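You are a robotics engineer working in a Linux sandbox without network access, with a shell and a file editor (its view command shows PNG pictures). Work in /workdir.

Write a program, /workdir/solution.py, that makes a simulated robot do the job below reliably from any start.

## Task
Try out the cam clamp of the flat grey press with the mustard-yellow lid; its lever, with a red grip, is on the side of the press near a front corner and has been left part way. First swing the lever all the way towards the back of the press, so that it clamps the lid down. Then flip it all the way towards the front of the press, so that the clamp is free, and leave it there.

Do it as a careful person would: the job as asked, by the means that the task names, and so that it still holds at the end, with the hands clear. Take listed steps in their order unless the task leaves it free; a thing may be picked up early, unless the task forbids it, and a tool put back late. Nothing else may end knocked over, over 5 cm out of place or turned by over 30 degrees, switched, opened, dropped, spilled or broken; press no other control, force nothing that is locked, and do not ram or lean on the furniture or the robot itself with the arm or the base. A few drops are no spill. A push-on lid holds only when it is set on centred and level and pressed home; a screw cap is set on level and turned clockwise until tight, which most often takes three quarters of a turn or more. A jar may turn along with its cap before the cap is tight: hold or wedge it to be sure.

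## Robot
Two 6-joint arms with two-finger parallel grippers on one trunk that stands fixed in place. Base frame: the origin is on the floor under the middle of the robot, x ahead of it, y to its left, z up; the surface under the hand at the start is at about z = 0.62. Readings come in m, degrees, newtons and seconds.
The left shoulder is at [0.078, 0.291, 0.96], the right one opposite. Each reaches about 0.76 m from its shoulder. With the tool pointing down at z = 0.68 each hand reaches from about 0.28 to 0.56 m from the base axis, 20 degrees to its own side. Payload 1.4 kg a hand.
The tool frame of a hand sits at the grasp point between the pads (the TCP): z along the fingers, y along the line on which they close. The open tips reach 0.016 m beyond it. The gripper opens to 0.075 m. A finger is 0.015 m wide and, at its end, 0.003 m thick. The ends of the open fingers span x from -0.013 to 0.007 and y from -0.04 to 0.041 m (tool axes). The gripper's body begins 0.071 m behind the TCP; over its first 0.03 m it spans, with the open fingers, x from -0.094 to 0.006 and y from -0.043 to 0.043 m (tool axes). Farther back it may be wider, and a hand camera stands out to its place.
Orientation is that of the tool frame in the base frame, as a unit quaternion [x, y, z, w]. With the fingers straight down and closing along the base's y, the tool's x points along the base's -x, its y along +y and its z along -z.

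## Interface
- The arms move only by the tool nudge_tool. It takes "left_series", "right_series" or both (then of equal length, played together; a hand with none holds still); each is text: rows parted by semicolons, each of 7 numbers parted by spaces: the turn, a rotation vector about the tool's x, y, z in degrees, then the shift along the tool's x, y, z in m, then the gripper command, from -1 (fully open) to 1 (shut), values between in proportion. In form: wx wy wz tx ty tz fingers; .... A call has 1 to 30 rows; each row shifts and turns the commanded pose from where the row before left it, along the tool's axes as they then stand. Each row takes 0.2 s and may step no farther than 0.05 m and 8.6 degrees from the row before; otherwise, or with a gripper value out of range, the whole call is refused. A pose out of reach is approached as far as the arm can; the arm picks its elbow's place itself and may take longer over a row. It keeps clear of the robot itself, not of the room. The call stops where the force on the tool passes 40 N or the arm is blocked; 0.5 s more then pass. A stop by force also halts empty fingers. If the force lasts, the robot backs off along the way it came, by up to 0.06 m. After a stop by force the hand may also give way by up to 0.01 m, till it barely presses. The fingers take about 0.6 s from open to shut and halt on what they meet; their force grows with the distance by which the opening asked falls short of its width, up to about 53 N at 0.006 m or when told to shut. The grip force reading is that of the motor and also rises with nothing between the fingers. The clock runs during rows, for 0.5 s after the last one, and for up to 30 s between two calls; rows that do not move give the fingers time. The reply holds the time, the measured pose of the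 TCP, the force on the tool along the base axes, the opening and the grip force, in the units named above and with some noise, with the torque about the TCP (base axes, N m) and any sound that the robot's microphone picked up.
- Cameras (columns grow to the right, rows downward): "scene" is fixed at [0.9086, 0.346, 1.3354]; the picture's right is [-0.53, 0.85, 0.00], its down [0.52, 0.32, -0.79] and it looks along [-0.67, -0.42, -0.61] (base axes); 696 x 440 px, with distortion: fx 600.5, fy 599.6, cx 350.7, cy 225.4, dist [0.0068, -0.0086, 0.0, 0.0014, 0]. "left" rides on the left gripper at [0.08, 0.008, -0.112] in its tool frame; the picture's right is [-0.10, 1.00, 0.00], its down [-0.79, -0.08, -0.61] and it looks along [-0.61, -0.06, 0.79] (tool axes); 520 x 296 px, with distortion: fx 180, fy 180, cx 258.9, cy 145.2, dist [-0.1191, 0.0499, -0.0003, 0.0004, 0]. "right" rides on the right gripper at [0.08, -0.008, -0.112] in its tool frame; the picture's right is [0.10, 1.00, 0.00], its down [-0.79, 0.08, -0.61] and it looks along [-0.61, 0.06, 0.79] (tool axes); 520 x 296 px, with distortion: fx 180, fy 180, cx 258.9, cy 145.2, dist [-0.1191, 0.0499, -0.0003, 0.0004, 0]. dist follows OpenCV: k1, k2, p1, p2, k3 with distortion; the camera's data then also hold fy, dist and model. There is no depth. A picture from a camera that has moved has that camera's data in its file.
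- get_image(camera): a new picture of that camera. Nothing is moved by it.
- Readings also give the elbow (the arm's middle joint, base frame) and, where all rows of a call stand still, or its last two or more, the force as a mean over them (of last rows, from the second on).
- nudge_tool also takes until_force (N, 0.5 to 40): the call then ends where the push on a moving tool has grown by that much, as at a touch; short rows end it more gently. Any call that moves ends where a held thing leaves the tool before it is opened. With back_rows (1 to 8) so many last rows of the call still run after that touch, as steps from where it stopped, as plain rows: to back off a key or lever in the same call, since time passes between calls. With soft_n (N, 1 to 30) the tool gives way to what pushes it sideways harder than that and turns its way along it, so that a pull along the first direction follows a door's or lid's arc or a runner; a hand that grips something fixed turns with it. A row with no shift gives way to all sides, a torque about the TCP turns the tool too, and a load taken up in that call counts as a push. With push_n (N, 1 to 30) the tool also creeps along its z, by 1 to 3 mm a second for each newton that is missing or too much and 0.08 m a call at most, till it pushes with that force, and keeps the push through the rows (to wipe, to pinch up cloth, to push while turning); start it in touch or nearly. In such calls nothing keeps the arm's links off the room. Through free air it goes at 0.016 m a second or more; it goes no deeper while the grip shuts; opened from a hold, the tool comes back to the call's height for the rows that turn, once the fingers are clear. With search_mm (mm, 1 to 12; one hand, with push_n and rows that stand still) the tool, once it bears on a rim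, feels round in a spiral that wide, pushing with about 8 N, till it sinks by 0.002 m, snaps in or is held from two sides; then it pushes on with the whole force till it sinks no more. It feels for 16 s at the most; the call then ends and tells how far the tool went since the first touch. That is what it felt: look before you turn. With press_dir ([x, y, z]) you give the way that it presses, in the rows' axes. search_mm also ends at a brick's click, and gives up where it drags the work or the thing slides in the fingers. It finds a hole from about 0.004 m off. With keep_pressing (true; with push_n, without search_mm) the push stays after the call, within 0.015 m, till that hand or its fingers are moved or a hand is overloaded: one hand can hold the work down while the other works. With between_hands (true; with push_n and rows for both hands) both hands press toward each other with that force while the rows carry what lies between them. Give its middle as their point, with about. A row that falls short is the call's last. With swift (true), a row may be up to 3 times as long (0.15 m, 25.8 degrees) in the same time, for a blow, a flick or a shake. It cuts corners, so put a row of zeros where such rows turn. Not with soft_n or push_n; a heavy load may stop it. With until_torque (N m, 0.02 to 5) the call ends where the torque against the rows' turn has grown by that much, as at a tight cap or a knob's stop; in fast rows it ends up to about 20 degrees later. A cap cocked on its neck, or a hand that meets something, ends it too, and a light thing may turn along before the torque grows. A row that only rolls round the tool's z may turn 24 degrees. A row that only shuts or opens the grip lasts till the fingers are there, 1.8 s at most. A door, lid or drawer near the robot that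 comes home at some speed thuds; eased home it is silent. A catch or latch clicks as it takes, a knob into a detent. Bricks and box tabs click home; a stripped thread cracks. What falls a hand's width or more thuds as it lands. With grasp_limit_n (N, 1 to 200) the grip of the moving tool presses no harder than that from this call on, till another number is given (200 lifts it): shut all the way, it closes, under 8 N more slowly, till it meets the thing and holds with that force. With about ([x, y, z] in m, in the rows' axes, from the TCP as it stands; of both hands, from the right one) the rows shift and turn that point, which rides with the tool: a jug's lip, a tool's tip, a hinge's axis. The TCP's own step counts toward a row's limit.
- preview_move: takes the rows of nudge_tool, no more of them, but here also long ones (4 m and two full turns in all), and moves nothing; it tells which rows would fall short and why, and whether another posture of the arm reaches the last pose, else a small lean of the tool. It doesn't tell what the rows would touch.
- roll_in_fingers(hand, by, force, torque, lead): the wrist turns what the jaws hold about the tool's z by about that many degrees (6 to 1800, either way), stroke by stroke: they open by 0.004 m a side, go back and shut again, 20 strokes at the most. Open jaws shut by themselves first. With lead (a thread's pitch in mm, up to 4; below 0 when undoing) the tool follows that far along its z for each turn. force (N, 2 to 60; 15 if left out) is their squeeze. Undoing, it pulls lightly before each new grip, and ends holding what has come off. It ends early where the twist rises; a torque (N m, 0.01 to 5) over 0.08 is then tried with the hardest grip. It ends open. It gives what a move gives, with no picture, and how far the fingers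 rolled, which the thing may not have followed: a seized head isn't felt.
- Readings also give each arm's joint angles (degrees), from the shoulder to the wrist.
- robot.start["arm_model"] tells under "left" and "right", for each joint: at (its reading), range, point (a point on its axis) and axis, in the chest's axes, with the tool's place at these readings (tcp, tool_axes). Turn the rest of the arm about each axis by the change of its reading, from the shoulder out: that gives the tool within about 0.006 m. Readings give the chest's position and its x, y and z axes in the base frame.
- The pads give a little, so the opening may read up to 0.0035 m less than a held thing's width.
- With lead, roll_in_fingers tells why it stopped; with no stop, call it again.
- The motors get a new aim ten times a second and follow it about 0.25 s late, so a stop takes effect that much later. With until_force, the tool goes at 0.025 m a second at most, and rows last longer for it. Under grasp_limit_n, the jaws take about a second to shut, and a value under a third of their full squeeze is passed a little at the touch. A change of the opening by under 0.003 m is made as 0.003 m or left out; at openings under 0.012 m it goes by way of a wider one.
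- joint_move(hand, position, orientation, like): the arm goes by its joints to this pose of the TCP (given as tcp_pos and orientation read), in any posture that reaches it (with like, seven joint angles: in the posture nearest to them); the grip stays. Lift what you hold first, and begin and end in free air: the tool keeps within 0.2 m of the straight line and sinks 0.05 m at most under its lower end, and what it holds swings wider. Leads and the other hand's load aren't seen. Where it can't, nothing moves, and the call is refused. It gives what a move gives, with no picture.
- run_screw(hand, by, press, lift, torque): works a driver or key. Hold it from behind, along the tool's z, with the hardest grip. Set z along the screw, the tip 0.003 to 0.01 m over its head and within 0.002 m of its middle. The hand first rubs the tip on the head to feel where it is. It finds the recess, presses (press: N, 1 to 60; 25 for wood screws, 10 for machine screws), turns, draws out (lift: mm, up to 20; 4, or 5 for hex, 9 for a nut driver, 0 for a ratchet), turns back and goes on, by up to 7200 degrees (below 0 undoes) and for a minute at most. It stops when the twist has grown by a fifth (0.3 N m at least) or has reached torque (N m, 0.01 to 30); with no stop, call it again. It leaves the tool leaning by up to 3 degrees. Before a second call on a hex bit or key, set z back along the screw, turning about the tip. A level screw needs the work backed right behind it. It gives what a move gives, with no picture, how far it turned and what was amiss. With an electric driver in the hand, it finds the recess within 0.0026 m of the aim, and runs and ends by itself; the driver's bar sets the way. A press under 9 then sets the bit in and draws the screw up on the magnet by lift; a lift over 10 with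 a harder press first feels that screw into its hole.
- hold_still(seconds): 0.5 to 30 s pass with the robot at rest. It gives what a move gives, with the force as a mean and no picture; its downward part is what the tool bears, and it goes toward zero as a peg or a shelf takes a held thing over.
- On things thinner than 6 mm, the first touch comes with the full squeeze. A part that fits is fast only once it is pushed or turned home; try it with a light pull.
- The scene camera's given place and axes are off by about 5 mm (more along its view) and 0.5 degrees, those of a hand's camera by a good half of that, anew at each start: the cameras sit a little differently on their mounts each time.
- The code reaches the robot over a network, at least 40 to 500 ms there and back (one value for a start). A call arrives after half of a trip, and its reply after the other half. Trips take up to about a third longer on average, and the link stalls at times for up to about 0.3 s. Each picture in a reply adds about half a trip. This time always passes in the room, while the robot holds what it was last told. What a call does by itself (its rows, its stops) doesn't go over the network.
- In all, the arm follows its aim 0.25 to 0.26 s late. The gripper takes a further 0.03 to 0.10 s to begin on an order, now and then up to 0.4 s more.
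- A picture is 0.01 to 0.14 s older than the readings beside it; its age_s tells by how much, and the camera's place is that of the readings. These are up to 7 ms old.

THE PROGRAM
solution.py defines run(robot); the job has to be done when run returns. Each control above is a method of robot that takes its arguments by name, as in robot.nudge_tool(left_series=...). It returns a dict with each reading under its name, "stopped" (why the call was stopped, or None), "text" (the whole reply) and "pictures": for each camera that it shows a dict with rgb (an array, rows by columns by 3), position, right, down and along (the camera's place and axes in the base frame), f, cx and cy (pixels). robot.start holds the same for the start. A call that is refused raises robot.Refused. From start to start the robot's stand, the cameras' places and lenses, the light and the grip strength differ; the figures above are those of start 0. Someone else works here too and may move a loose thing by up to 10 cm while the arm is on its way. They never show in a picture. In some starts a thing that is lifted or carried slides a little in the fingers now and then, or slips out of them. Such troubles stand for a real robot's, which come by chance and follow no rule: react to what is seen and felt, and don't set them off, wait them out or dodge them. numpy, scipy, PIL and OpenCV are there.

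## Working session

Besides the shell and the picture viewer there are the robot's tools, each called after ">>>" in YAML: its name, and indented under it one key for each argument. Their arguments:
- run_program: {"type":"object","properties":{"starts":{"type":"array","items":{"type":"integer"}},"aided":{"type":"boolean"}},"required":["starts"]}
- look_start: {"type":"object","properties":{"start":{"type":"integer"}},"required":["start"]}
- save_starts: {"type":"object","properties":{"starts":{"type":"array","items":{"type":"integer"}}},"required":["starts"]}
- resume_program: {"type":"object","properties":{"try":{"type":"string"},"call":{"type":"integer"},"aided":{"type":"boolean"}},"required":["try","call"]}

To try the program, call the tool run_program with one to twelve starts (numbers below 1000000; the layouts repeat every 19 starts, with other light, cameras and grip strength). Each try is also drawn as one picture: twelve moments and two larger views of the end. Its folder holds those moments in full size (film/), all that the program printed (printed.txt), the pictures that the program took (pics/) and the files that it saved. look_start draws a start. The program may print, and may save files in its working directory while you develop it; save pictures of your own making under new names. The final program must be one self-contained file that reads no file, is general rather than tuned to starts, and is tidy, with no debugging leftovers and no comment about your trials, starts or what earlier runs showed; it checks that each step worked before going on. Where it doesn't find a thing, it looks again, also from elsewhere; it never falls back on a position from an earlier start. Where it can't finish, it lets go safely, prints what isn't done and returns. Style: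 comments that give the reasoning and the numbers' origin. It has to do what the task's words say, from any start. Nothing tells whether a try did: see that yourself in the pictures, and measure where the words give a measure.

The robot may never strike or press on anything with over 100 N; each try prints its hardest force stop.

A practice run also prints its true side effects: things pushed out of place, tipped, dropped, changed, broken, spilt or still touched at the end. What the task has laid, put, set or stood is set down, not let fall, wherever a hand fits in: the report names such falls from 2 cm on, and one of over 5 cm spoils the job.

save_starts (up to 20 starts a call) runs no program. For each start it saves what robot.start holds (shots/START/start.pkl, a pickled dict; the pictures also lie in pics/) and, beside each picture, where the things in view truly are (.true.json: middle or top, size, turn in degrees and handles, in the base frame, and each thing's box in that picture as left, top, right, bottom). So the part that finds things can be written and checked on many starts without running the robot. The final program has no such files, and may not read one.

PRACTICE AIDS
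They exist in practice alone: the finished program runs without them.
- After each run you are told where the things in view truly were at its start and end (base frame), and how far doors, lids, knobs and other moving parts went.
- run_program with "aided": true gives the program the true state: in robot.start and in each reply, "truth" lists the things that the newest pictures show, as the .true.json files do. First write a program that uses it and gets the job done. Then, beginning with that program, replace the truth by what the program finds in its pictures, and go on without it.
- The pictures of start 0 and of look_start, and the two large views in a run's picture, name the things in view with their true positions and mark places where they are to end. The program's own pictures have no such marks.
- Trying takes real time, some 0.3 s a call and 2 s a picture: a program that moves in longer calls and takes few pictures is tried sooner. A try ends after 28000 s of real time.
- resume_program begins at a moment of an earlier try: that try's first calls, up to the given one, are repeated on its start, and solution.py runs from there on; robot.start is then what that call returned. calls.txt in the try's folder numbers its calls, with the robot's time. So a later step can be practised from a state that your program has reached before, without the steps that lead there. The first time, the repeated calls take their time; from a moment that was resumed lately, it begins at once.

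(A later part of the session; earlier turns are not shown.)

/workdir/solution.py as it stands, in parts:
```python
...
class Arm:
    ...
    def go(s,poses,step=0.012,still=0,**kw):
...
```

View /workdir/runs/005_start2/film.png

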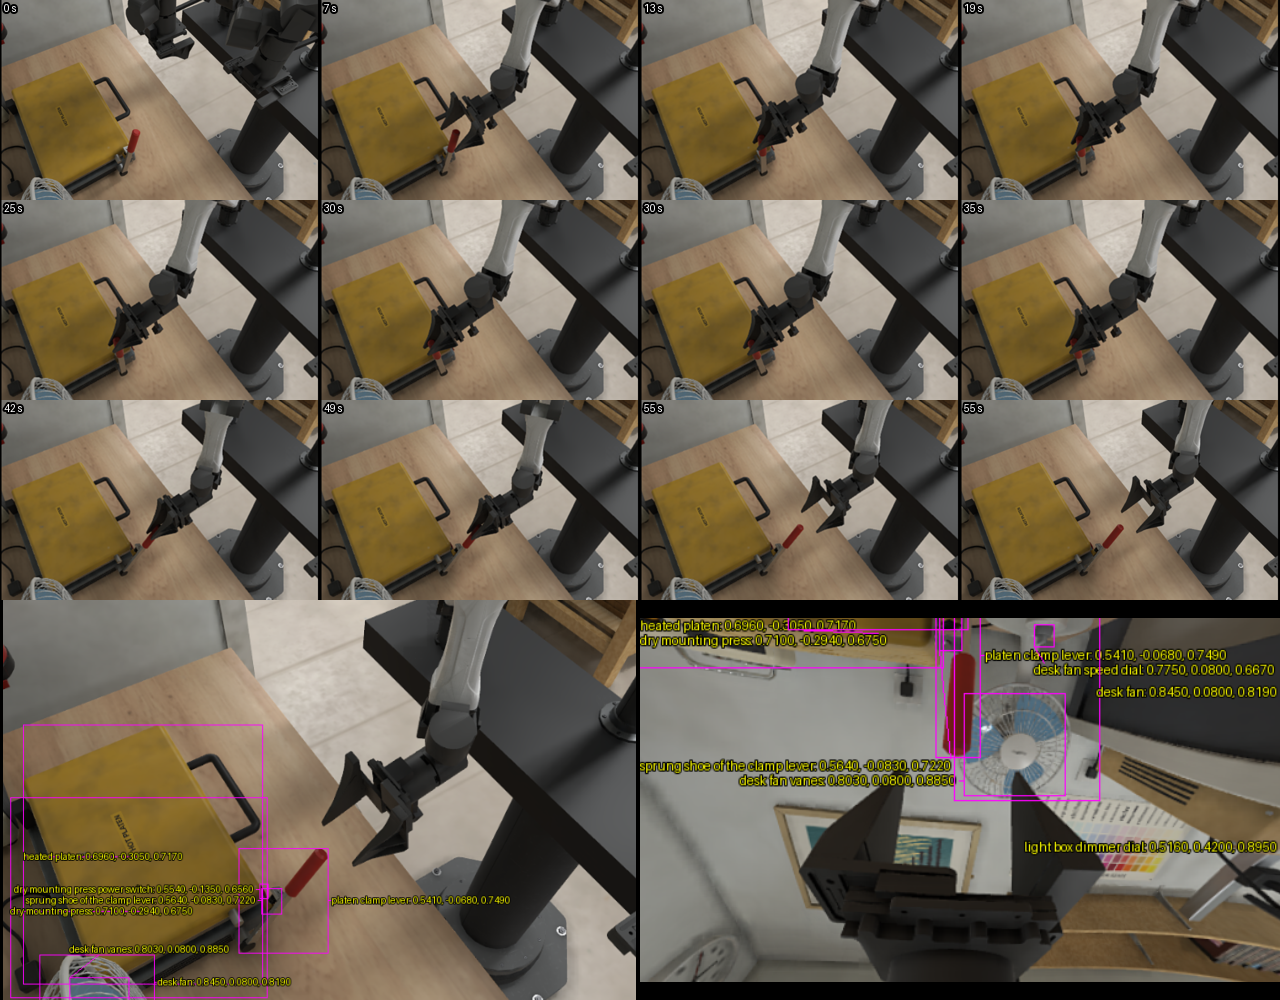

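```bash
cd /workdir && cp solution.py explore_old.py && cat > core.py <<'E'
"""Tries out the cam clamp of the press with the mustard-yellow lid.

The lever's red grip is found by fitting a cylinder to its outline, and the lid's edges tell which
way the press faces. One hand, steered by its own camera, takes the grip, swings it back until the
cam clicks home, swings it forward to the front stop and lets go. Both ends are found by feel.

Lengths are in metres, angles in degrees and places in the base frame.
"""

from collections import namedtuple

import cv2
import numpy as np
from scipy.optimize import least_squares
from scipy.spatial import ConvexHull
from scipy.spatial.transform import Rotation

UP = np.array([0.0, 0.0, 1.0])

# The lever's build, measured on the press.
GRIP_RADIUS = 0.0105
GRIP_LENGTH = 0.088
GRIP_BEVEL = 0.003
LEVER_LENGTH = 0.218
LID_ABOVE_PIVOT = 0.08
MID_LEAN = 18
CAM_LEAN = 20

# The robot
BENCH_HEIGHT = 0.62
SHOULDER = np.array([0.078, 0.291, 0.96])
REACH = 0.76
PARKED = np.array([0.28, 0.30, 1.0])
OPEN, SHUT = -1, 1

# The hold
HOLD_BELOW_TOP = 0.016
HOLD_DEPTH = 0.005
HOLD_PITCH = 10
STAND_OFF = 0.10

# Working the lever
EASY_LEAD = 0.014
LEAD_STEP = 0.002
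MOST_LEAD = 0.045

Lever = namedtuple("Lever", "top axis back")


class Setback(Exception):
    """A step did not work; the message says how."""


def unit(vector):
    return vector / np.linalg.norm(vector)


def leaning(back, lean):
    """Direction of a lever that leans by this angle from upright towards the front."""
    return np.cos(np.radians(lean)) * UP - np.sin(np.radians(lean)) * back


def lean_of(back, direction):
    return np.degrees(np.arctan2(-direction @ back, direction @ UP))


def pointing(ahead, pitch):
    """Tool orientation with the fingers this far below a level direction, closing sideways."""
    along = np.cos(np.radians(pitch)) * ahead - np.sin(np.radians(pitch)) * UP
    sideways = np.cross(UP, ahead)
    return Rotation.from_matrix(np.column_stack([np.cross(sideways, along), sideways, along]))


# ---------------------------------------------------------------------------------------- seeing

class View:
    """A picture with its camera. 'Flat' points lie undistorted on the plane 1 m before the lens."""

    def __init__(self, picture):
        self.rgb = picture["rgb"]
        self.place = np.asarray(picture["position"], float)
        self.axes = np.array([picture["right"], picture["down"], picture["along"]], float)
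        self.f = picture["f"]
        self.matrix = np.array([[self.f, 0, picture["cx"]],
                                [0, picture.get("fy", self.f), picture["cy"]],
                                [0, 0, 1]])
        self.dist = np.asarray(picture.get("dist", np.zeros(5)), float)

    def flat(self, pixels):
        """Flat points of an outline, less those where the picture's border merely cuts it off."""
        size = np.array(self.rgb.shape[1::-1])
        pixels = pixels[np.all((pixels >= 2) & (pixels <= size - 3), axis=1)].astype(float)
        if len(pixels) == 0:
            return pixels
        return cv2.undistortPoints(pixels[:, None], self.matrix, self.dist)[:, 0]

    def rays(self, flat):
        return np.column_stack([flat, np.ones(len(flat))]) @ self.axes

    def project(self, points):
        local = (points - self.place) @ self.axes.T
        return local[:, :2] / np.maximum(local[:, 2:], 0.01)


def red_outlines(view):
    """Yields the outline of each red patch as flat points, good to a fraction of a pixel."""
    rgb = view.rgb.astype(np.float32)
    red, green, blue = cv2.split(cv2.GaussianBlur(rgb, (0, 0), 0.7))
    mask = ((red > 1.65 * green) & (red > 1.55 * blue) & (red > 30)
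            & (green - blue < 0.22 * (red - blue)))
    count, labels, stats, _ = cv2.connectedComponentsWithStats(mask.astype(np.uint8))
    redness = rgb[..., 0] - 1.4 * rgb[..., 1]
    window, pad, zoom = np.ones((5, 5), np.uint8), 6, 4
    for label in range(1, count):
        left, top, wide, high, area = stats[label]
        if area < 60:
            continue
        corner = np.maximum([left - pad, top - pad], 0)
        box = np.s_[corner[1]:top + high + pad, corner[0]:left + wide + pad]
        patch = (labels[box] == label).astype(np.uint8)
        half = (cv2.dilate(redness[box], window) + cv2.erode(redness[box], window)) / 2
        excess = redness[box] - half
        excess[cv2.erode(patch, window) > 0] = 20
        excess[cv2.dilate(patch, window) == 0] = -20
        fine = (cv2.resize(excess, None, fx=zoom, fy=zoom) > 0).astype(np.uint8)
        contours, _ = cv2.findContours(fine, cv2.RETR_EXTERNAL, cv2.CHAIN_APPROX_NONE)
        if contours:
            points = max(contours, key=cv2.contourArea)[::zoom, 0]
            outline = view.flat((points + 0.5) / zoom - 0.5 + corner)
            if len(outline) >= 30:
                yield outline


def grip_silhouette(view, top, axis):
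    """Hull of the flat points of a grip with this top and axis: a cylinder with bevelled ends."""
    across = unit(np.cross(axis, view.axes[2]))
    turn = np.linspace(0, 2 * np.pi, 24, endpoint=False)[:, None]
    ring = np.cos(turn) * across + np.sin(turn) * np.cross(axis, across)
    rims = [(0, GRIP_RADIUS - GRIP_BEVEL), (GRIP_BEVEL, GRIP_RADIUS),
            (GRIP_LENGTH - GRIP_BEVEL, GRIP_RADIUS), (GRIP_LENGTH, GRIP_RADIUS - GRIP_BEVEL)]
    points = np.vstack([top - below * axis + radius * ring for below, radius in rims])
    return ConvexHull(view.project(points))


def fit_grip(view, outline, back, lean):
    """Fits the grip to an outline; gives a Lever, or None if the patch has another shape."""
    sideways = np.cross(UP, back)

    def pose(x):
        return x[:3], unit(leaning(back, x[3]) + np.radians(x[4]) * sideways)

    def misses(x):
        sides = grip_silhouette(view, *pose(x)).equations
        return (outline @ sides[:, :2].T + sides[:, 2]).max(axis=1) * view.f

    def residuals(x):
        return np.append(misses(x), [(x[3] - lean) / 10, x[4] / 4])

    centre, sides, _ = cv2.minAreaRect(outline.astype(np.float32))
    middle = view.place + view.rays([centre])[0] * 2 * GRIP_RADIUS / max(min(sides), 1 / view.f)
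    guess = np.append(middle + leaning(back, lean) * GRIP_LENGTH / 2, [lean, 0])
    x = least_squares(residuals, guess, x_scale=[0.002] * 3 + [2, 2], loss="soft_l1", f_scale=0.5,
                      max_nfev=40).x
    close = np.abs(misses(x)) < 1.2
    perimeter = grip_silhouette(view, *pose(x)).area * view.f
    if DEBUG: print("   fit", x.round(4), "close %.2f cover %.2f" % (close.mean(), close.sum() / perimeter))
    if close.mean() < 0.7 or close.sum() < 0.45 * perimeter or abs(x[3] - MID_LEAN) > 35 or abs(x[4]) > 20:
        return None
    return Lever(*pose(x), back)


def grips_in(view, back, lean):
    fits = (fit_grip(view, outline, back, lean) for outline in red_outlines(view))
    return [lever for lever in fits if lever is not None]


def back_of_press(view, lever):
    """Level direction from the press's front to its back, or None if too little lid is seen."""
    hsv = cv2.cvtColor(cv2.GaussianBlur(view.rgb, (0, 0), 1.0), cv2.COLOR_RGB2HSV)
    mask = cv2.inRange(hsv, (16, 130, 35), (28, 255, 255))
    contours, _ = cv2.findContours(mask, cv2.RETR_EXTERNAL, cv2.CHAIN_APPROX_NONE)
    pivot = lever.top - LEVER_LENGTH * lever.axis
    drop = pivot[2] + LID_ABOVE_PIVOT - view.place[2]
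    edge = np.empty((0, 2))
    for contour in contours:
        if cv2.contourArea(contour) < 150:
            continue
        rays = view.rays(view.flat(contour[:, 0]))
        rays = rays[rays[:, 2] < -0.15]
        points = (view.place + rays * drop / rays[:, 2:] - pivot)[:, :2]
        distance = np.linalg.norm(points, axis=1)
        if np.any(distance < 0.12):
            edge = np.vstack([edge, points[distance < 0.6]])
    if len(edge) == 0:
        return None
    edge = np.unique(np.round(edge / 0.002), axis=0) * 0.002
    def straight_length(heading):
        total = 0
        for angle in (heading, heading + np.pi / 2):
            normal = np.array([np.cos(angle), np.sin(angle)])
            offsets = np.sort(edge @ normal)
            within = np.searchsorted(offsets, offsets + 0.004) - np.arange(len(offsets))
            total += within.max() * 0.002
        return total
    headings = np.arctan2(pivot[1], pivot[0]) + np.radians(np.arange(-45, 45))
    lengths = [straight_length(heading) for heading in headings]
    best = headings[np.argmax(lengths)]
    if DEBUG: print("   lid heading %.1f length %.3f median %.3f" % (np.degrees(best), max(lengths), np.median(lengths)))
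    if max(lengths) < LID_MIN:
        return None
    return np.array([np.cos(best), np.sin(best), 0.0])


def lever_in(view):
    """The lever of the press, if this view shows both its grip and the lid beside it."""
    for outline in red_outlines(view):
        rough = fit_grip(view, outline, np.array([1.0, 0.0, 0.0]), MID_LEAN)
        if rough is None or np.linalg.norm(np.abs(rough.top) - SHOULDER) > REACH + 0.1:
            continue
        back = back_of_press(view, rough)
        lever = None if back is None else fit_grip(view, outline, back, MID_LEAN)
        if lever is not None:
            return lever
    return None
DEBUG=False
LID_MIN=0.0
E
cat > t1.py <<'E'
import pickle,json,sys,time,io,contextlib
import core;from core import *
np.set_printoptions(precision=3,suppress=True,linewidth=170)
a=np.radians(17.2);ax=np.array([-np.sin(a),0,np.cos(a)])
def truth(i):
    return np.array([t for t in json.load(open(f'shots/{i}/pics/000_scene.true.json'))['things'] if t['name']=='platen clamp lever'][0]['pivot'])
core.DEBUG=True
for i in range(59):
    v=View(pickle.load(open(f'shots/{i}/start.pkl','rb'))['pictures']['scene'])
    t=time.process_time();b=io.StringIO()
    with contextlib.redirect_stdout(b): L=lever_in(v)
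    t=time.process_time()-t;ls=b.getvalue().strip().split('\n')
    if L is None: print(i,'NONE',ls);continue
    print(i,((L.top-truth(i)-.218*ax)*1000).round(0),'lean %.0f side %.0f'%(lean_of(L.back,L.axis),np.degrees(L.axis[1])),ls[-2].strip()[4:],ls[-1][-22:],len(ls),'%.2fs'%t)
E
python t1.py
```

```text
0 [ 8.  9. 16.] lean 16 side 0 heading -0.2 length 0.406 median 0.096  close 1.00 cover 0.97 3 0.06s
1 [  9. -15. -18.] lean 16 side -3 heading 0.0 length 0.370 median 0.090  close 1.00 cover 0.94 4 0.08s
2 [-5. -1. -5.] lean 18 side -1 heading -0.0 length 0.610 median 0.094  close 1.00 cover 0.95 3 0.04s
3 [-1.  0.  0.] lean 18 side -1 heading -0.8 length 0.226 median 0.128  close 1.00 cover 0.97 3 0.04s
4 [  2.  -6. -17.] lean 18 side -1 heading 0.3 length 0.554 median 0.100  close 1.00 cover 0.95 3 0.04s
5 [-2.  9.  9.] lean 17 side 0 heading -0.4 length 0.340 median 0.111  close 1.00 cover 0.97 3 0.03s
6 [2. 3. 0.] lean 18 side 0 heading 0.2 length 0.236 median 0.068  close 1.00 cover 0.95 3 0.04s
7 [ -6. -15. -14.] lean 18 side -2 heading 0.7 length 0.524 median 0.102  close 0.99 cover 0.95 5 0.10s
8 [ 5. -5. -5.] lean 20 side -1 heading -0.3 length 0.506 median 0.084  close 0.99 cover 0.97 3 0.05s
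9 [-8. -8. 12.] lean 16 side -1 heading -0.3 length 0.220 median 0.082  close 1.00 cover 0.96 6 0.16s
10 [-0.  1. -1.] lean 18 side 1 heading -0.7 length 0.200 median 0.038  close 1.00 cover 0.95 3 0.05s
11 [11.  4. -4.] lean 16 side 2 heading -1.4 length 0.352 median 0.082  close 1.00 cover 0.95 3 0.05s
12 [ 10.  15. -18.] lean 16 side 2 heading 0.2 length 0.394 median 0.076  close 1.00 cover 0.95 3 0.05s
13 [ 8.  7. -5.] lean 17 side 2 heading -0.1 length 0.388 median 0.080  close 1.00 cover 0.94 3 0.05s
14 [-5.  1. -0.] lean 18 side 1 heading -1.7 length 0.152 median 0.078  close 1.00 cover 0.96 5 0.10s
15 [-10.  15.  -3.] lean 18 side 1 heading -0.1 length 0.320 median 0.046  close 1.00 cover 0.94 3 0.04s
16 [ 3. 10.  3.] lean 17 side -0 heading 0.4 length 0.390 median 0.118  close 1.00 cover 0.96 3 0.03s
17 [2. 5. 3.] lean 18 side 1 heading 0.0 length 0.396 median 0.046  close 1.00 cover 0.93 3 0.04s
18 [-5.  3.  1.] lean 17 side -0 heading 2.1 length 0.170 median 0.068  close 1.00 cover 0.96 3 0.04s
19 [-1. -4.  2.] lean 18 side 1 heading 0.4 length 0.146 median 0.066  close 1.00 cover 0.96 4 0.08s
20 [ 6.  8. -9.] lean 20 side 1 heading 0.9 length 0.162 median 0.034  close 1.00 cover 0.96 3 0.04s
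21 [ 3. -0. -6.] lean 18 side 1 heading -1.5 length 0.132 median 0.064  close 1.00 cover 0.96 3 0.04s
22 [-7. -3.  6.] lean 17 side 0 heading 0.8 length 0.524 median 0.086  close 0.98 cover 0.96 3 0.06s
23 [-0. -3.  4.] lean 17 side -0 heading 0.3 length 0.176 median 0.082  close 1.00 cover 0.97 5 0.11s
24 [ 1.  6. -9.] lean 19 side -1 heading -0.3 length 0.540 median 0.084  close 1.00 cover 0.97 3 0.04s
25 [7. 1. 4.] lean 18 side -1 heading 0.3 length 0.450 median 0.086  close 1.00 cover 0.97 3 0.04s
26 [ 5. -6.  1.] lean 17 side -0 heading 1.0 length 0.158 median 0.070  close 1.00 cover 0.97 5 0.10s
27 [ -8. -10. -11.] lean 17 side 0 heading -0.2 length 0.532 median 0.100  close 1.00 cover 0.96 3 0.03s
28 [ 6.  2. -2.] lean 18 side -1 heading -0.4 length 0.356 median 0.114  close 1.00 cover 0.96 3 0.04s
29 [ 0.  5. -3.] lean 18 side -1 heading -0.6 length 0.450 median 0.104  close 0.99 cover 0.96 4 0.07s
30 [-2. -3.  8.] lean 19 side -1 heading -0.9 length 0.428 median 0.112  close 0.99 cover 0.95 5 0.09s
31 [-6. -4. -1.] lean 18 side 2 heading 0.4 length 0.166 median 0.084  close 0.98 cover 0.97 3 0.05s
32 [-1.  6. -6.] lean 18 side 1 heading 1.0 length 0.244 median 0.044  close 1.00 cover 0.94 3 0.04s
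33 [-8.  1. -4.] lean 17 side -0 heading 0.6 length 0.372 median 0.111  close 1.00 cover 0.96 3 0.04s
34 [-11.  -6.  -5.] lean 18 side -0 heading 0.2 length 0.444 median 0.080  close 1.00 cover 0.96 3 0.04s
35 [0. 3. 3.] lean 18 side -1 heading 1.0 length 0.396 median 0.116  close 1.00 cover 0.96 3 0.04s
36 [ 5. -6.  1.] lean 17 side 0 heading 0.2 length 0.478 median 0.108  close 1.00 cover 0.96 3 0.04s
37 [ 6. -3.  6.] lean 17 side 0 heading 0.6 length 0.120 median 0.070  close 1.00 cover 0.96 4 0.06s
38 [-5. -5. -8.] lean 19 side -1 heading -0.1 length 0.482 median 0.104  close 1.00 cover 0.95 3 0.04s
39 [ -8. -10.  -5.] lean 19 side -3 heading 0.4 length 0.420 median 0.107  close 1.00 cover 0.95 3 0.04s
40 [-4.  6. -4.] lean 19 side 1 heading -0.9 length 0.170 median 0.068  close 1.00 cover 0.96 3 0.04s
41 [8. 5. 9.] lean 17 side -0 heading 0.5 length 0.196 median 0.068  close 1.00 cover 0.95 3 0.03s
42 [ -6.   1. -11.] lean 19 side 1 heading -0.8 length 0.190 median 0.039  close 1.00 cover 0.96 3 0.04s
43 [ 12.  24. -14.] lean 17 side 4 heading -0.3 length 0.384 median 0.074  close 1.00 cover 0.94 4 0.07s
44 [ 5. -7.  7.] lean 18 side -1 heading 0.5 length 0.450 median 0.098  close 0.99 cover 0.94 5 0.12s
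45 [ 2.  1. -2.] lean 18 side -1 heading -0.1 length 0.408 median 0.102  close 1.00 cover 0.96 3 0.04s
46 [-1. -2. -0.] lean 18 side 1 heading 0.4 length 0.254 median 0.042  close 1.00 cover 0.94 3 0.05s
47 [  4.  -5. -10.] lean 18 side 1 heading -0.8 length 0.260 median 0.042  close 1.00 cover 0.94 3 0.04s
48 [ 4. -3. 16.] lean 17 side -0 heading 0.3 length 0.156 median 0.070  close 1.00 cover 0.96 6 0.13s
49 [-1. -4. 10.] lean 17 side 1 heading 0.1 length 0.440 median 0.090  close 1.00 cover 0.97 3 0.05s
50 [-4.  1. -7.] lean 18 side 0 heading -1.6 length 0.204 median 0.064  close 1.00 cover 0.97 3 0.03s
51 [-18.  11. -11.] lean 19 side 0 heading -0.4 length 0.230 median 0.040  close 1.00 cover 0.95 3 0.03s
52 [-6.  2.  0.] lean 18 side 1 heading 0.2 length 0.174 median 0.084  close 1.00 cover 0.96 6 0.14s
53 [-1.  5. -2.] lean 18 side -3 heading -0.8 length 0.468 median 0.100  close 0.78 cover 0.86 6 0.17s
54 [ 2. -5.  2.] lean 17 side -1 heading 0.2 length 0.356 median 0.114  close 1.00 cover 0.96 3 0.04s
55 [ 1.  6. -4.] lean 17 side 1 heading 0.1 length 0.430 median 0.074  close 1.00 cover 0.96 3 0.04s
56 [ -1.   5. -12.] lean 18 side 1 heading -0.2 length 0.378 median 0.042  close 1.00 cover 0.94 3 0.05s
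57 [ 3. -7.  5.] lean 17 side 0 heading -0.6 length 0.182 median 0.072  close 1.00 cover 0.96 4 0.06s
58 [-10.  21. -23.] lean 19 side 1 heading -0.1 length 0.434 median 0.043  close 1.00 cover 0.94 3 0.04s
```

```bash
cd /workdir && python - <<'E'
s=open('core.py').read()
s=s[:s.index('DEBUG=False')]
s=s.replace("< LID_MIN","< 0.10")
s+='''

# ---------------------------------------------------------------------------------------- moving

class Hand:
    """One hand. Rows are steps from the commanded pose, so that pose (the aim) is kept track of."""

    def __init__(self, robot, side):
        self.robot, self.side = robot, side
        self.outward = 1 if side == "left" else -1
        self.fingers = OPEN
        self.clicked = False
        self.read(robot.start)
        self.aim, self.aim_turn = self.place, self.turn

    def read(self, reply):
        self.place = np.array(reply[self.side + "_tcp_pos"])
        self.turn = Rotation.from_quat(reply[self.side + "_orientation"])
        self.opening = reply[self.side + "_grip_width"]
        self.stopped = reply["stopped"]
        self.clicked |= "click" in str(reply.get("heard"))

    def move(self, place, turn, step=0.02, rest=0):
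        """Goes straight to a pose in rows of at most `step` and 5 degrees, then rests some rows."""
        shift = place - self.aim
        twist = (self.aim_turn.inv() * turn).as_rotvec()
        count = int(max(1, np.ceil(np.linalg.norm(shift) / step), np.ceil(np.degrees(np.linalg.norm(twist)) / 5)))
        rows = []
        for done in range(count):
            axes = self.aim_turn * Rotation.from_rotvec(twist * done / count)
            rows.append([*np.degrees(twist / count), *axes.inv().apply(shift / count)])
        rows += [[0] * 6] * rest
        self.aim, self.aim_turn = place, turn
        for first in range(0, len(rows), 30):
            series = ";".join(" ".join(f"{value:.5f}" for value in [*row, self.fingers])
                              for row in rows[first:first + 30])
            self.read(self.robot.nudge_tool(**{self.side + "_series": series}))
            if self.stopped:
                self.aim, self.aim_turn = self.place, self.turn
                return

    def travel(self, place, turn, step=0.025):
        """A move through free air, which has to arrive."""
        self.move(place, turn, step, rest=1)
        if self.stopped or np.linalg.norm(self.place - place) > 0.03:
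            self.aim, self.aim_turn = self.place, self.turn
            raise Setback(f"the {self.side} hand did not get where it was sent")

    def park(self):
        self.travel(PARKED * [1, self.outward, 1], pointing(np.array([1.0, 0.0, 0.0]), 90))

    def set_fingers(self, command):
        self.fingers = command
        self.move(self.aim, self.aim_turn, rest=4)

    def look(self):
        return picture(self.robot, self.side)


def picture(robot, camera):
    return View(robot.get_image(camera=camera)["pictures"][camera])


def search(robot, hands):
    """Finds the lever: with the scene camera, else with each hand's camera over the bench."""
    lever = lever_in(picture(robot, "scene"))
    if lever is not None:
        return lever
    for hand in hands:
        hand.park()
    lever = lever_in(picture(robot, "scene"))
    for pitch in (45, 60):
        for hand in hands:
            if lever is not None:
                return lever
            hand.travel(np.array([0.38, 0.1 * hand.outward, 1.03]), pointing(np.array([1.0, 0.0, 0.0]), pitch))
            lever = lever_in(hand.look())
            hand.park()
    if lever is None:
        raise Setback("no lever with a red grip is to be seen beside a yellow lid")
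    return lever


def look_again(hand, lever):
    """The lever as the hand's camera sees it now."""
    for _ in range(2):
        seen = grips_in(hand.look(), lever.back, lean_of(lever.back, lever.axis))
        seen = [other for other in seen if np.linalg.norm(other.top - lever.top) < 0.16]
        if seen:
            return min(seen, key=lambda other: np.linalg.norm(other.top - lever.top))
    raise Setback(f"the {hand.side} hand's camera does not see the grip")


def take(hand, lever):
    """Steers the open fingers round the grip and shuts them; gives the lever as last seen."""
    turn = pointing(lever.back, HOLD_PITCH)
    along = turn.apply([0, 0, 1])

    def goal(gap):
        return lever.top - HOLD_BELOW_TOP * lever.axis + (HOLD_DEPTH - gap) * along

    hand.travel(goal(STAND_OFF), turn)
    lever = look_again(hand, lever)
    for gap, tolerance in ((STAND_OFF, 0.015), (0.04, 0.008), (0, 0.004)):
        for _ in range(5):
            miss = goal(gap) - hand.place
            if DEBUG: print("   gap", gap, "miss", (miss * 1000).round(1), "lean %.1f" % lean_of(lever.back, lever.axis))
            if np.linalg.norm(miss) < tolerance:
                break
            hand.travel(hand.aim + miss, turn, step=0.012)
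            lever = look_again(hand, lever)
        if np.linalg.norm(goal(gap) - hand.place) > 2 * tolerance:
            raise Setback("the fingers could not be lined up with the grip")
    hand.set_fingers(SHUT)
    return lever


class Hold:
    """The hand on the grip, moving it along its arc."""

    radius = LEVER_LENGTH - HOLD_BELOW_TOP

    def __init__(self, hand, lever):
        self.hand, self.back = hand, lever.back
        self.turn = pointing(lever.back, HOLD_PITCH)
        self.pivot = hand.place - self.radius * leaning(self.back, lean_of(self.back, lever.axis))
        self.check()

    def check(self):
        if abs(self.hand.opening - 2 * GRIP_RADIUS) > 0.005:
            raise Setback("the grip is not between the fingers")

    def lean(self):
        return lean_of(self.back, self.hand.place - self.pivot)

    def lead(self, lead):
        """Aims this far along the arc (forward is positive) from where the hand is; gives its advance."""
        before = self.lean()
        wanted = before + np.degrees(lead / self.radius)
        shift = self.radius * (leaning(self.back, wanted) - leaning(self.back, before))
        self.hand.move(self.hand.place + shift, self.turn, step=0.012, rest=2)
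        if DEBUG: print("      lead %.0f lean %.1f" % (lead * 1000, self.lean()))
        self.check()
        return np.radians(self.lean() - before) * self.radius * np.sign(lead)

    def clamp(self):
        self.hand.clicked = False
        lead = EASY_LEAD
        for _ in range(45):
            advance = self.lead(-lead)
            if self.hand.clicked:
                self.lead(0)
                return
            if advance < 0.002:
                if self.lean() > CAM_LEAN or lead >= MOST_LEAD:
                    break
                lead += LEAD_STEP
        raise Setback("the clamp did not click home")

    def free(self):
        lead = EASY_LEAD
        for _ in range(45):
            advance = self.lead(lead)
            if advance > 0.010:
                lead = EASY_LEAD
            elif advance < 0.001 and self.lean() > CAM_LEAN:
                self.lead(0)
                return
            elif advance < 0.002:
                if lead >= MOST_LEAD:
                    break
                lead += LEAD_STEP
        raise Setback("the lever did not come to its front stop")


def let_go(hand):
    hand.move(hand.place, hand.aim_turn)
    hand.set_fingers(OPEN)
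    hand.travel(hand.aim - 0.07 * hand.aim_turn.apply([0, 0, 1]) + 0.02 * UP, hand.aim_turn, step=0.015)


def run(robot):
    hands = [Hand(robot, "left"), Hand(robot, "right")]
    lever = search(robot, hands)
    hand, idle = hands if lever.top[1] > 0 else hands[::-1]
    idle.park()
    lever = take(hand, lever)
    hold = Hold(hand, lever)
    try:
        hold.clamp()
        hold.free()
    except Setback as e:
        print(e)
    let_go(hand)
DEBUG=False
'''
open('core.py','w').write(s)
E
cat > devtail.py <<'E'

# ---- development logging ----
import pickle as _pk
DEBUG=True
np.set_printoptions(precision=3,suppress=True,linewidth=200)
_run=run
class _Spy:
    def __init__(s,r): s.r=r;s.start=r.start;s.log=[];s.Refused=r.Refused
    def __getattr__(s,n):
        f=getattr(s.r,n)
        def g(**kw):
            rep=f(**kw)
            e={k:v for k,v in rep.items() if k not in('pictures','truth')}
            L=[t['now'] for t in rep.get('truth',[]) if t['name']=='platen clamp lever']
            e['ang']=L[0] if L else None;e['call']=n;e['kw']=kw;s.log.append(e)
            if n=='nudge_tool':
                h='left' if 'left_series' in kw else 'right'
                F=np.array(rep.get(h+'_mean force',rep[h+'_ft_force']))
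                extra=[l for l in rep['text'].split('\n') if 'lean' in l or 'short' in l]
                print('%2d t%5.1f'%(len(s.log),rep['clock']),h[0],np.array(rep[h+'_tcp_pos']),'F',F.round(0),'|F|%4.1f'%np.linalg.norm(F),'w',rep[h+'_grip_width'],'ang',e['ang'],rep.get('heard',''),(rep['stopped'] or '')[:90],*extra)
            return rep
        return g
def run(robot):
    spy=_Spy(robot)
    try: _run(spy)
    finally: _pk.dump(spy.log,open('log.pkl','wb'))
E
cat core.py devtail.py > solution.py && python -c "import solution"
```

```text
(no output)
```

>>> run_program:
  starts: [0,1,2]
  aided: true

```text
start 0: the program ran to its end; ended at 108 s after 82 calls; force stops 20, the hardest at 45 N; side effects: none; picture: runs/008_start0/film.png
truly, at the start (base frame, m): platen clamp lever middle [0.584, 0.032, 0.772], turned to 17.2 degrees (shut -4.0, open 40.0); blue paint swatch middle [0.443, 0.46, 0.852], turned -90.0 degrees; sprung shoe of the clamp lever middle [0.594, 0.017, 0.738], slid to -0.0 (shut 0.0, open 0.004); dry mounting press power switch middle [0.554, -0.035, 0.656], turned to -7.0 degrees (shut -7.0, open 7.0); light box dimmer dial middle [0.516, 0.52, 0.895], turned to 0.0 degrees (shut 0.0, open 120.0)
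truly, at the end (base frame, m): platen clamp lever middle [0.541, 0.032, 0.749], turned to 40.0 degrees (shut -4.0, open 40.0); sprung shoe of the clamp lever middle [0.564, 0.017, 0.722], slid to -0.0 (shut 0.0, open 0.004); dry mounting press power switch middle [0.554, -0.035, 0.656], turned to -7.0 degrees (shut -7.0, open 7.0); heated platen middle [0.696, -0.205, 0.717], turned to -0.0 degrees (shut 0.0, open 65.0); desk fan vanes middle [0.803, 0.18, 0.885], turned to 0.0 degrees (shut 0.0, open 180.0); desk fan speed dial middle [0.775, 0.18, 0.667], turned to 0.0 degrees (shut 0.0, open 120.0); dry mounting press middle [0.71, -0.194, 0.675], turned -90.0 degrees; top plan chest drawer middle [0.599, -0.18, 0.532], slid to 0.0 (shut 0.0, open 0.613); desk fan middle [0.845, 0.18, 0.819], turned -90.0 degrees; blue paint swatch middle [0.443, 0.46, 0.852], turned -90.0 degrees
truly, parts that move: platen clamp lever turns from -4 (shut) to 40 (open) degrees: 17.2 at the start, -4 to 40 on the way, 40 at the end; sprung shoe of the clamp lever slides from 0 (shut) to 4 (open) mm: -0 at the start, -0 to 2.4 on the way, -0 at the end; dry mounting press power switch turns from -7 (shut) to 7 (open) degrees: -7 at the start, -7 to -7 on the way, -7 at the end; light box dimmer dial turns from 0 (shut) to 120 (open) degrees: 0 at the start, 0 to 0 on the way, 0 at the end; desk fan vanes turns from 0 (shut) to 180 (open) degrees: 0 at the start, 0 to 0 on the way, 0 at the end; heated platen turns from 0 (shut) to 65 (open) degrees: -0 at the start, -0 to -0 on the way, -0 at the end; desk fan speed dial turns from 0 (shut) to 120 (open) degrees: 0 at the start, 0 to 0 on the way, 0 at the end; top plan chest drawer slides from 0 (shut) to 613 (open) mm: 0 at the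 start, 0 to 0 on the way, 0 at the end
74.9 l [0.619 0.032 0.852] F [ 7. -4. -3.] |F| 8.6 w 0.017 ang 11.6  
      lead 14 lean 3.4
58 t 76.2 l [0.613 0.032 0.851] F [ 6. -4. -3.] |F| 7.9 w 0.017 ang 13.2  
      lead 14 lean 5.0
59 t 77.4 l [0.608 0.032 0.849] F [ 6. -3. -2.] |F| 6.9 w 0.017 ang 14.7  
      lead 14 lean 6.6
60 t 78.7 l [0.603 0.032 0.848] F [ 6. -3. -3.] |F| 7.3 w 0.0168 ang 16.3  
      lead 14 lean 8.2
61 t 80.0 l [0.597 0.032 0.846] F [ 6. -3. -3.] |F| 7.1 w 0.0168 ang 18.0  
      lead 14 lean 10.0
62 t 81.3 l [0.591 0.032 0.844] F [ 5. -3. -3.] |F| 6.9 w 0.0168 ang 19.7  
      lead 14 lean 11.7
63 t 82.5 l [0.586 0.032 0.842] F [ 5. -3. -2.] |F| 6.1 w 0.0168 ang 21.3  
      lead 14 lean 13.5
64 t 83.8 l [0.581 0.032 0.84 ] F [ 4. -2. -2.] |F| 5.3 w 0.0168 ang 22.8  
      lead 14 lean 15.0
65 t 85.0 l [0.576 0.032 0.838] F [ 5. -2. -2.] |F| 5.5 w 0.0168 ang 24.2  
      lead 14 lean 16.6
66 t 86.3 l [0.572 0.032 0.836] F [ 3. -2. -1.] |F| 3.9 w 0.0168 ang 25.6  
      lead 14 lean 18.0
67 t 87.6 l [0.568 0.032 0.834] F [ 5. -3. -2.] |F| 5.8 w 0.0168 ang 26.9  
      lead 14 lean 19.4
68 t 88.8 l [0.563 0.032 0.831] F [ 2. -1. -1.] |F| 2.7 w 0.0168 ang 28.4  
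      lead 14 lean 21.0
69 t 90.1 l [0.558 0.032 0.829] F [ 3. -1. -1.] |F| 3.2 w 0.0168 ang 29.8  
      lead 14 lean 22.6
70 t 91.4 l [0.554 0.032 0.826] F [ 2. -2.  0.] |F| 2.8 w 0.0168 ang 31.4  
      lead 14 lean 24.3
71 t 92.7 l [0.549 0.032 0.823] F [ 3. -1.  1.] |F| 3.0 w 0.0168 ang 32.9  
      lead 14 lean 26.0
72 t 93.9 l [0.544 0.032 0.819] F [ 2. -1.  1.] |F| 2.7 w 0.0168 ang 34.6  
      lead 14 lean 27.8
73 t 95.2 l [0.54  0.032 0.816] F [ 2. -1.  2.] |F| 2.7 w 0.0168 ang 36.2  
      lead 14 lean 29.5
74 t 96.4 l [0.536 0.032 0.813] F [1. 0. 2.] |F| 2.6 w 0.0168 ang 37.5  
      lead 14 lean 31.0
75 t 97.7 l [0.532 0.032 0.811] F [1. 1. 3.] |F| 3.4 w 0.0168 ang 38.7  
      lead 14 lean 32.3
76 t 99.0 l [0.53  0.032 0.809] F [1. 1. 3.] |F| 3.1 w 0.0168 ang 39.4  
      lead 14 lean 33.1
77 t100.3 l [0.529 0.032 0.808] F [1. 1. 3.] |F| 3.7 w 0.0168 ang 40.0  
      lead 14 lean 33.7
78 t101.5 l [0.529 0.032 0.808] F [2. 0. 3.] |F| 4.0 w 0.0168 ang 40.0  
      lead 14 lean 33.8
79 t103.0 l [0.531 0.034 0.808] F [-6.  4.  1.] |F| 7.5 w 0.0168 ang 40.0  
      lead 0 lean 33.2
80 t103.9 l [0.531 0.034 0.808] F [-7.  3.  1.] |F| 7.7 w 0.0168 ang 40.0  
81 t106.0 l [0.535 0.033 0.808] F [-2.  1. -0.] |F| 2.5 w 0.0747 ang 40.0  
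82 t108.1 l [0.468 0.033 0.834] F [ 2. -1. -2.] |F| 3.7 w 0.0747 ang 40.0

start 1: the program ran to its end; ended at 76 s after 57 calls; force stops 10, the hardest at 42 N; side effects: none; picture: runs/008_start1/film.png
truly, at the start (base frame, m): platen clamp lever middle [0.584, -0.018, 0.772], turned to 17.2 degrees (shut -4.0, open 40.0); blue paint swatch middle [0.443, 0.41, 0.852], turned -90.0 degrees; sprung shoe of the clamp lever middle [0.594, -0.033, 0.738], slid to -0.0 (shut 0.0, open 0.004); dry mounting press power switch middle [0.554, -0.085, 0.656], turned to -7.0 degrees (shut -7.0, open 7.0); light box dimmer dial middle [0.516, 0.47, 0.895], turned to 0.0 degrees (shut 0.0, open 120.0); heated platen middle [0.696, -0.255, 0.717], turned to -0.0 degrees (shut 0.0, open 65.0)
truly, at the end (base frame, m): platen clamp lever middle [0.541, -0.018, 0.749], turned to 40.0 degrees (shut -4.0, open 40.0); sprung shoe of the clamp lever middle [0.564, -0.033, 0.722], slid to -0.0 (shut 0.0, open 0.004); blue paint swatch middle [0.443, 0.41, 0.852], turned -90.0 degrees; light box dimmer dial middle [0.516, 0.47, 0.895], turned to 0.0 degrees (shut 0.0, open 120.0); heated platen middle [0.696, -0.255, 0.717], turned to -0.0 degrees (shut 0.0, open 65.0); drawing pencil middle [0.448, 0.61, 0.854], turned -85.0 degrees; desk fan vanes middle [0.803, 0.13, 0.885], turned to 0.0 degrees (shut 0.0, open 180.0); desk fan speed dial middle [0.775, 0.13, 0.667], turned to 0.0 degrees (shut 0.0, open 120.0); dry mounting press middle [0.71, -0.244, 0.675], turned -90.0 degrees; top plan chest drawer middle [0.599, -0.23, 0.532], slid to 0.0 (shut 0.0, open 0.613); desk fan middle [0.845, 0.13, 0.819], turned -90.0 degrees
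truly, parts that move: platen clamp lever turns from -4 (shut) to 40 (open) degrees: 17.2 at the start, -4 to 40 on the way, 40 at the end; sprung shoe of the clamp lever slides from 0 (shut) to 4 (open) mm: -0 at the start, -0 to 2.4 on the way, -0 at the end; dry mounting press power switch turns from -7 (shut) to 7 (open) degrees: -7 at the start, -7 to -7 on the way, -7 at the end; light box dimmer dial turns from 0 (shut) to 120 (open) degrees: 0 at the start, 0 to 0 on the way, 0 at the end; heated platen turns from 0 (shut) to 65 (open) degrees: -0 at the start, -0 to -0 on the way, -0 at the end; desk fan vanes turns from 0 (shut) to 180 (open) degrees: 0 at the start, 0 to 0 on the way, 0 at the end; desk fan speed dial turns from 0 (shut) to 120 (open) degrees: 0 at the start, 0 to 0 on the way, 0 at the end; top plan chest drawer slides from 0 (shut) to 613 (open) mm: 0 at the start, 0 to 0 on the way, 0 at the end
 F [ 5.  1. -1.] |F| 5.3 w 0.0201 ang -4.0  stopped in row 4 (right hand): the force on the tool passed its limit at 41 N (the reading
      lead 26 lean -11.0
38 t 49.5 r [ 0.668 -0.018  0.83 ] F [ 0. -1. -1.] |F| 1.6 w 0.0201 ang -4.0  stopped in row 4 (right hand): the force on the tool passed its limit at 41 N (the reading
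      lead 28 lean -11.0
39 t 50.8 r [ 0.668 -0.018  0.83 ] F [ 2. -0. -2.] |F| 2.8 w 0.0201 ang -4.0  stopped in row 4 (right hand): the force on the tool passed its limit at 42 N (the reading
      lead 30 lean -11.0
40 t 52.0 r [ 0.668 -0.018  0.83 ] F [ 1. -1. -0.] |F| 1.6 w 0.0201 ang -4.0  stopped in row 3 (right hand): the force on the tool passed its limit at 42 N (the reading
      lead 32 lean -11.0
41 t 53.2 r [ 0.665 -0.018  0.831] F [2. 1. 0.] |F| 2.1 w 0.0201 ang -3.2  stopped in row 3 (right hand): the force on the tool passed its limit at 42 N (the reading
      lead 34 lean -10.1
42 t 54.9 r [ 0.635 -0.02   0.831] F [ 7.  1. -3.] |F| 7.7 w 0.0201 ang 5.3  
      lead 34 lean -2.1
43 t 56.1 r [ 0.624 -0.021  0.83 ] F [ 7.  4. -4.] |F| 8.8 w 0.0201 ang 8.6  
      lead 14 lean 1.0
44 t 57.4 r [ 0.613 -0.021  0.828] F [ 7.  4. -4.] |F| 8.8 w 0.0201 ang 12.0  
      lead 14 lean 4.2
45 t 58.7 r [ 0.603 -0.021  0.826] F [ 6.  3. -4.] |F| 7.8 w 0.0201 ang 15.3  
      lead 14 lean 7.2
46 t 59.9 r [ 0.592 -0.02   0.822] F [ 5.  3. -3.] |F| 6.2 w 0.0197 ang 18.6  
      lead 14 lean 10.4
47 t 61.2 r [ 0.58  -0.021  0.818] F [ 3.  1. -2.] |F| 4.1 w 0.0197 ang 22.2  
      lead 14 lean 13.9
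48 t 62.7 r [ 0.57  -0.02   0.814] F [ 4.  2. -3.] |F| 5.2 w 0.0197 ang 25.5  
      lead 14 lean 17.1
49 t 64.0 r [ 0.559 -0.02   0.808] F [ 4.  2. -3.] |F| 5.5 w 0.0197 ang 29.2  
      lead 14 lean 20.7
50 t 65.5 r [ 0.548 -0.02   0.801] F [ 3.  2. -1.] |F| 4.2 w 0.0201 ang 32.9  
      lead 14 lean 24.4
51 t 67.0 r [ 0.537 -0.02   0.794] F [ 4.  2. -1.] |F| 4.1 w 0.0197 ang 36.8  
      lead 14 lean 28.3
52 t 68.4 r [ 0.528 -0.02   0.787] F [ 5.  2. -0.] |F| 5.4 w 0.0197 ang 40.0  
      lead 14 lean 31.4
53 t 69.7 r [ 0.528 -0.02   0.788] F [9. 2. 1.] |F| 8.9 w 0.0197 ang 40.0  
      lead 14 lean 31.4
54 t 71.2 r [ 0.529 -0.02   0.787] F [-0. -1. -1.] |F| 1.7 w 0.0197 ang 40.0  
      lead 0 lean 31.3
55 t 72.1 r [ 0.529 -0.02   0.787] F [-1. -2. -1.] |F| 2.4 w 0.0197 ang 40.0  
56 t 74.2 r [ 0.529 -0.02   0.787] F [-1. -2. -1.] |F| 2.1 w 0.0751 ang 40.0  
57 t 76.2 r [ 0.461 -0.018  0.815] F [ 2.  2. -4.] |F| 4.7 w 0.0751 ang 40.0

start 2: the program ran to its end; ended at 71 s after 54 calls; force stops 0; side effects: none; picture: runs/008_start2/film.png
truly, at the start (base frame, m): platen clamp lever middle [0.584, -0.068, 0.772], turned to 17.2 degrees (shut -4.0, open 40.0); sprung shoe of the clamp lever middle [0.594, -0.083, 0.738], slid to -0.0 (shut 0.0, open 0.004); dry mounting press power switch middle [0.554, -0.135, 0.656], turned to -7.0 degrees (shut -7.0, open 7.0); blue paint swatch middle [0.443, 0.36, 0.852], turned -90.0 degrees; heated platen middle [0.696, -0.305, 0.717], turned to -0.0 degrees (shut 0.0, open 65.0)
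truly, at the end (base frame, m): platen clamp lever middle [0.541, -0.068, 0.749], turned to 40.0 degrees (shut -4.0, open 40.0); sprung shoe of the clamp lever middle [0.564, -0.083, 0.722], slid to -0.0 (shut 0.0, open 0.004); dry mounting press power switch middle [0.554, -0.135, 0.656], turned to -7.0 degrees (shut -7.0, open 7.0); blue paint swatch middle [0.443, 0.36, 0.852], turned -90.0 degrees; light box dimmer dial middle [0.516, 0.42, 0.895], turned to 0.0 degrees (shut 0.0, open 120.0); drawing pencil middle [0.448, 0.56, 0.854], turned -85.0 degrees; heated platen middle [0.696, -0.305, 0.717], turned to -0.0 degrees (shut 0.0, open 65.0); desk fan vanes middle [0.803, 0.08, 0.885], turned to 0.0 degrees (shut 0.0, open 180.0); dry mounting press middle [0.71, -0.294, 0.675], turned -90.0 degrees; desk fan speed dial middle [0.775, 0.08, 0.667], turned to 0.0 degrees (shut 0.0, open 120.0); top plan chest drawer middle [0.599, -0.28, 0.532], slid to 0.0 (shut 0.0, open 0.613); desk fan middle [0.845, 0.08, 0.819], turned -90.0 degrees
truly, parts that move: platen clamp lever turns from -4 (shut) to 40 (open) degrees: 17.2 at the start, -4 to 40 on the way, 40 at the end; sprung shoe of the clamp lever slides from 0 (shut) to 4 (open) mm: -0 at the start, -0 to 2.3 on the way, -0 at the end; dry mounting press power switch turns from -7 (shut) to 7 (open) degrees: -7 at the start, -7 to -7 on the way, -7 at the end; heated platen turns from 0 (shut) to 65 (open) degrees: -0 at the start, -0 to -0 on the way, -0 at the end; light box dimmer dial turns from 0 (shut) to 120 (open) degrees: 0 at the start, 0 to 0 on the way, 0 at the end; desk fan vanes turns from 0 (shut) to 180 (open) degrees: 0 at the start, 0 to 0 on the way, 0 at the end; desk fan speed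 dial turns from 0 (shut) to 120 (open) degrees: 0 at the start, 0 to 0 on the way, 0 at the end; top plan chest drawer slides from 0 (shut) to 613 (open) mm: 0 at the start, 0 to 0 on the way, 0 at the end
6.7 w 0.02 ang -4.0  
      lead 0 lean -6.6
30 t 38.8 r [ 0.64  -0.062  0.865] F [23.  9. -8.] |F|25.9 w 0.02 ang -3.9  
      lead 14 lean -5.9
31 t 40.1 r [ 0.639 -0.062  0.865] F [ 26.   9. -10.] |F|29.6 w 0.02 ang -3.9  
      lead 14 lean -5.8
32 t 41.3 r [ 0.639 -0.062  0.865] F [ 30.  10. -11.] |F|33.4 w 0.02 ang -3.8  
      lead 16 lean -5.7
33 t 42.6 r [ 0.638 -0.061  0.866] F [ 30.  11. -11.] |F|34.1 w 0.02 ang -3.6  
      lead 18 lean -5.4
34 t 43.9 r [ 0.63  -0.061  0.865] F [19.  5. -9.] |F|21.3 w 0.02 ang -1.0  
      lead 20 lean -3.0
35 t 45.1 r [ 0.621 -0.062  0.865] F [16.  4. -8.] |F|18.3 w 0.02 ang 1.6  
      lead 20 lean -0.5
36 t 46.4 r [ 0.606 -0.062  0.863] F [ 6.  1. -4.] |F| 7.1 w 0.02 ang 5.9  
      lead 20 lean 3.6
37 t 47.6 r [ 0.597 -0.063  0.862] F [ 7.  2. -4.] |F| 8.0 w 0.02 ang 8.5  
      lead 14 lean 6.2
38 t 48.9 r [ 0.588 -0.063  0.86 ] F [ 6.  2. -3.] |F| 7.1 w 0.02 ang 11.1  
      lead 14 lean 8.7
39 t 50.1 r [ 0.579 -0.063  0.858] F [ 6.  2. -4.] |F| 6.9 w 0.02 ang 13.8  
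      lead 14 lean 11.5
40 t 51.4 r [ 0.569 -0.063  0.856] F [ 5.  2. -4.] |F| 6.5 w 0.02 ang 16.8  
      lead 14 lean 14.3
41 t 52.7 r [ 0.56  -0.063  0.852] F [ 5.  2. -4.] |F| 6.7 w 0.02 ang 19.5  
      lead 14 lean 17.0
42 t 53.9 r [ 0.551 -0.063  0.849] F [ 5.  2. -3.] |F| 5.9 w 0.02 ang 22.4  
      lead 14 lean 19.9
43 t 55.2 r [ 0.542 -0.063  0.845] F [ 3.  1. -2.] |F| 4.4 w 0.02 ang 25.2  
      lead 14 lean 22.6
44 t 56.5 r [ 0.533 -0.063  0.84 ] F [ 3.  1. -2.] |F| 4.1 w 0.02 ang 28.1  
      lead 14 lean 25.5
45 t 57.7 r [ 0.524 -0.063  0.835] F [ 3.  1. -0.] |F| 3.0 w 0.02 ang 31.0  
      lead 14 lean 28.4
46 t 59.0 r [ 0.515 -0.063  0.829] F [ 2. -0.  2.] |F| 2.5 w 0.0197 ang 34.1  
      lead 14 lean 31.4
47 t 60.2 r [ 0.507 -0.063  0.823] F [ 2. -0.  2.] |F| 2.8 w 0.02 ang 37.0  
      lead 14 lean 34.3
48 t 61.5 r [ 0.5   -0.063  0.818] F [ 2. -0.  2.] |F| 2.6 w 0.02 ang 39.8  
      lead 14 lean 37.1
49 t 62.8 r [ 0.498 -0.063  0.817] F [7. 1. 2.] |F| 7.3 w 0.02 ang 40.0  
      lead 14 lean 37.5
50 t 64.0 r [ 0.498 -0.062  0.817] F [8. 2. 1.] |F| 8.4 w 0.02 ang 40.0  
      lead 16 lean 37.5
51 t 65.5 r [ 0.499 -0.063  0.817] F [-2. -2. -2.] |F| 3.8 w 0.02 ang 40.0  
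      lead 0 lean 37.2
52 t 66.3 r [ 0.499 -0.063  0.817] F [ 1. -2. -2.] |F| 2.9 w 0.02 ang 40.0  
53 t 68.4 r [ 0.499 -0.064  0.814] F [-0. -0. -2.] |F| 2.2 w 0.0751 ang 40.0  
54 t 70.5 r [ 0.431 -0.063  0.846] F [ 2.  1. -4.] |F| 4.4 w 0.0751 ang 40.0
```

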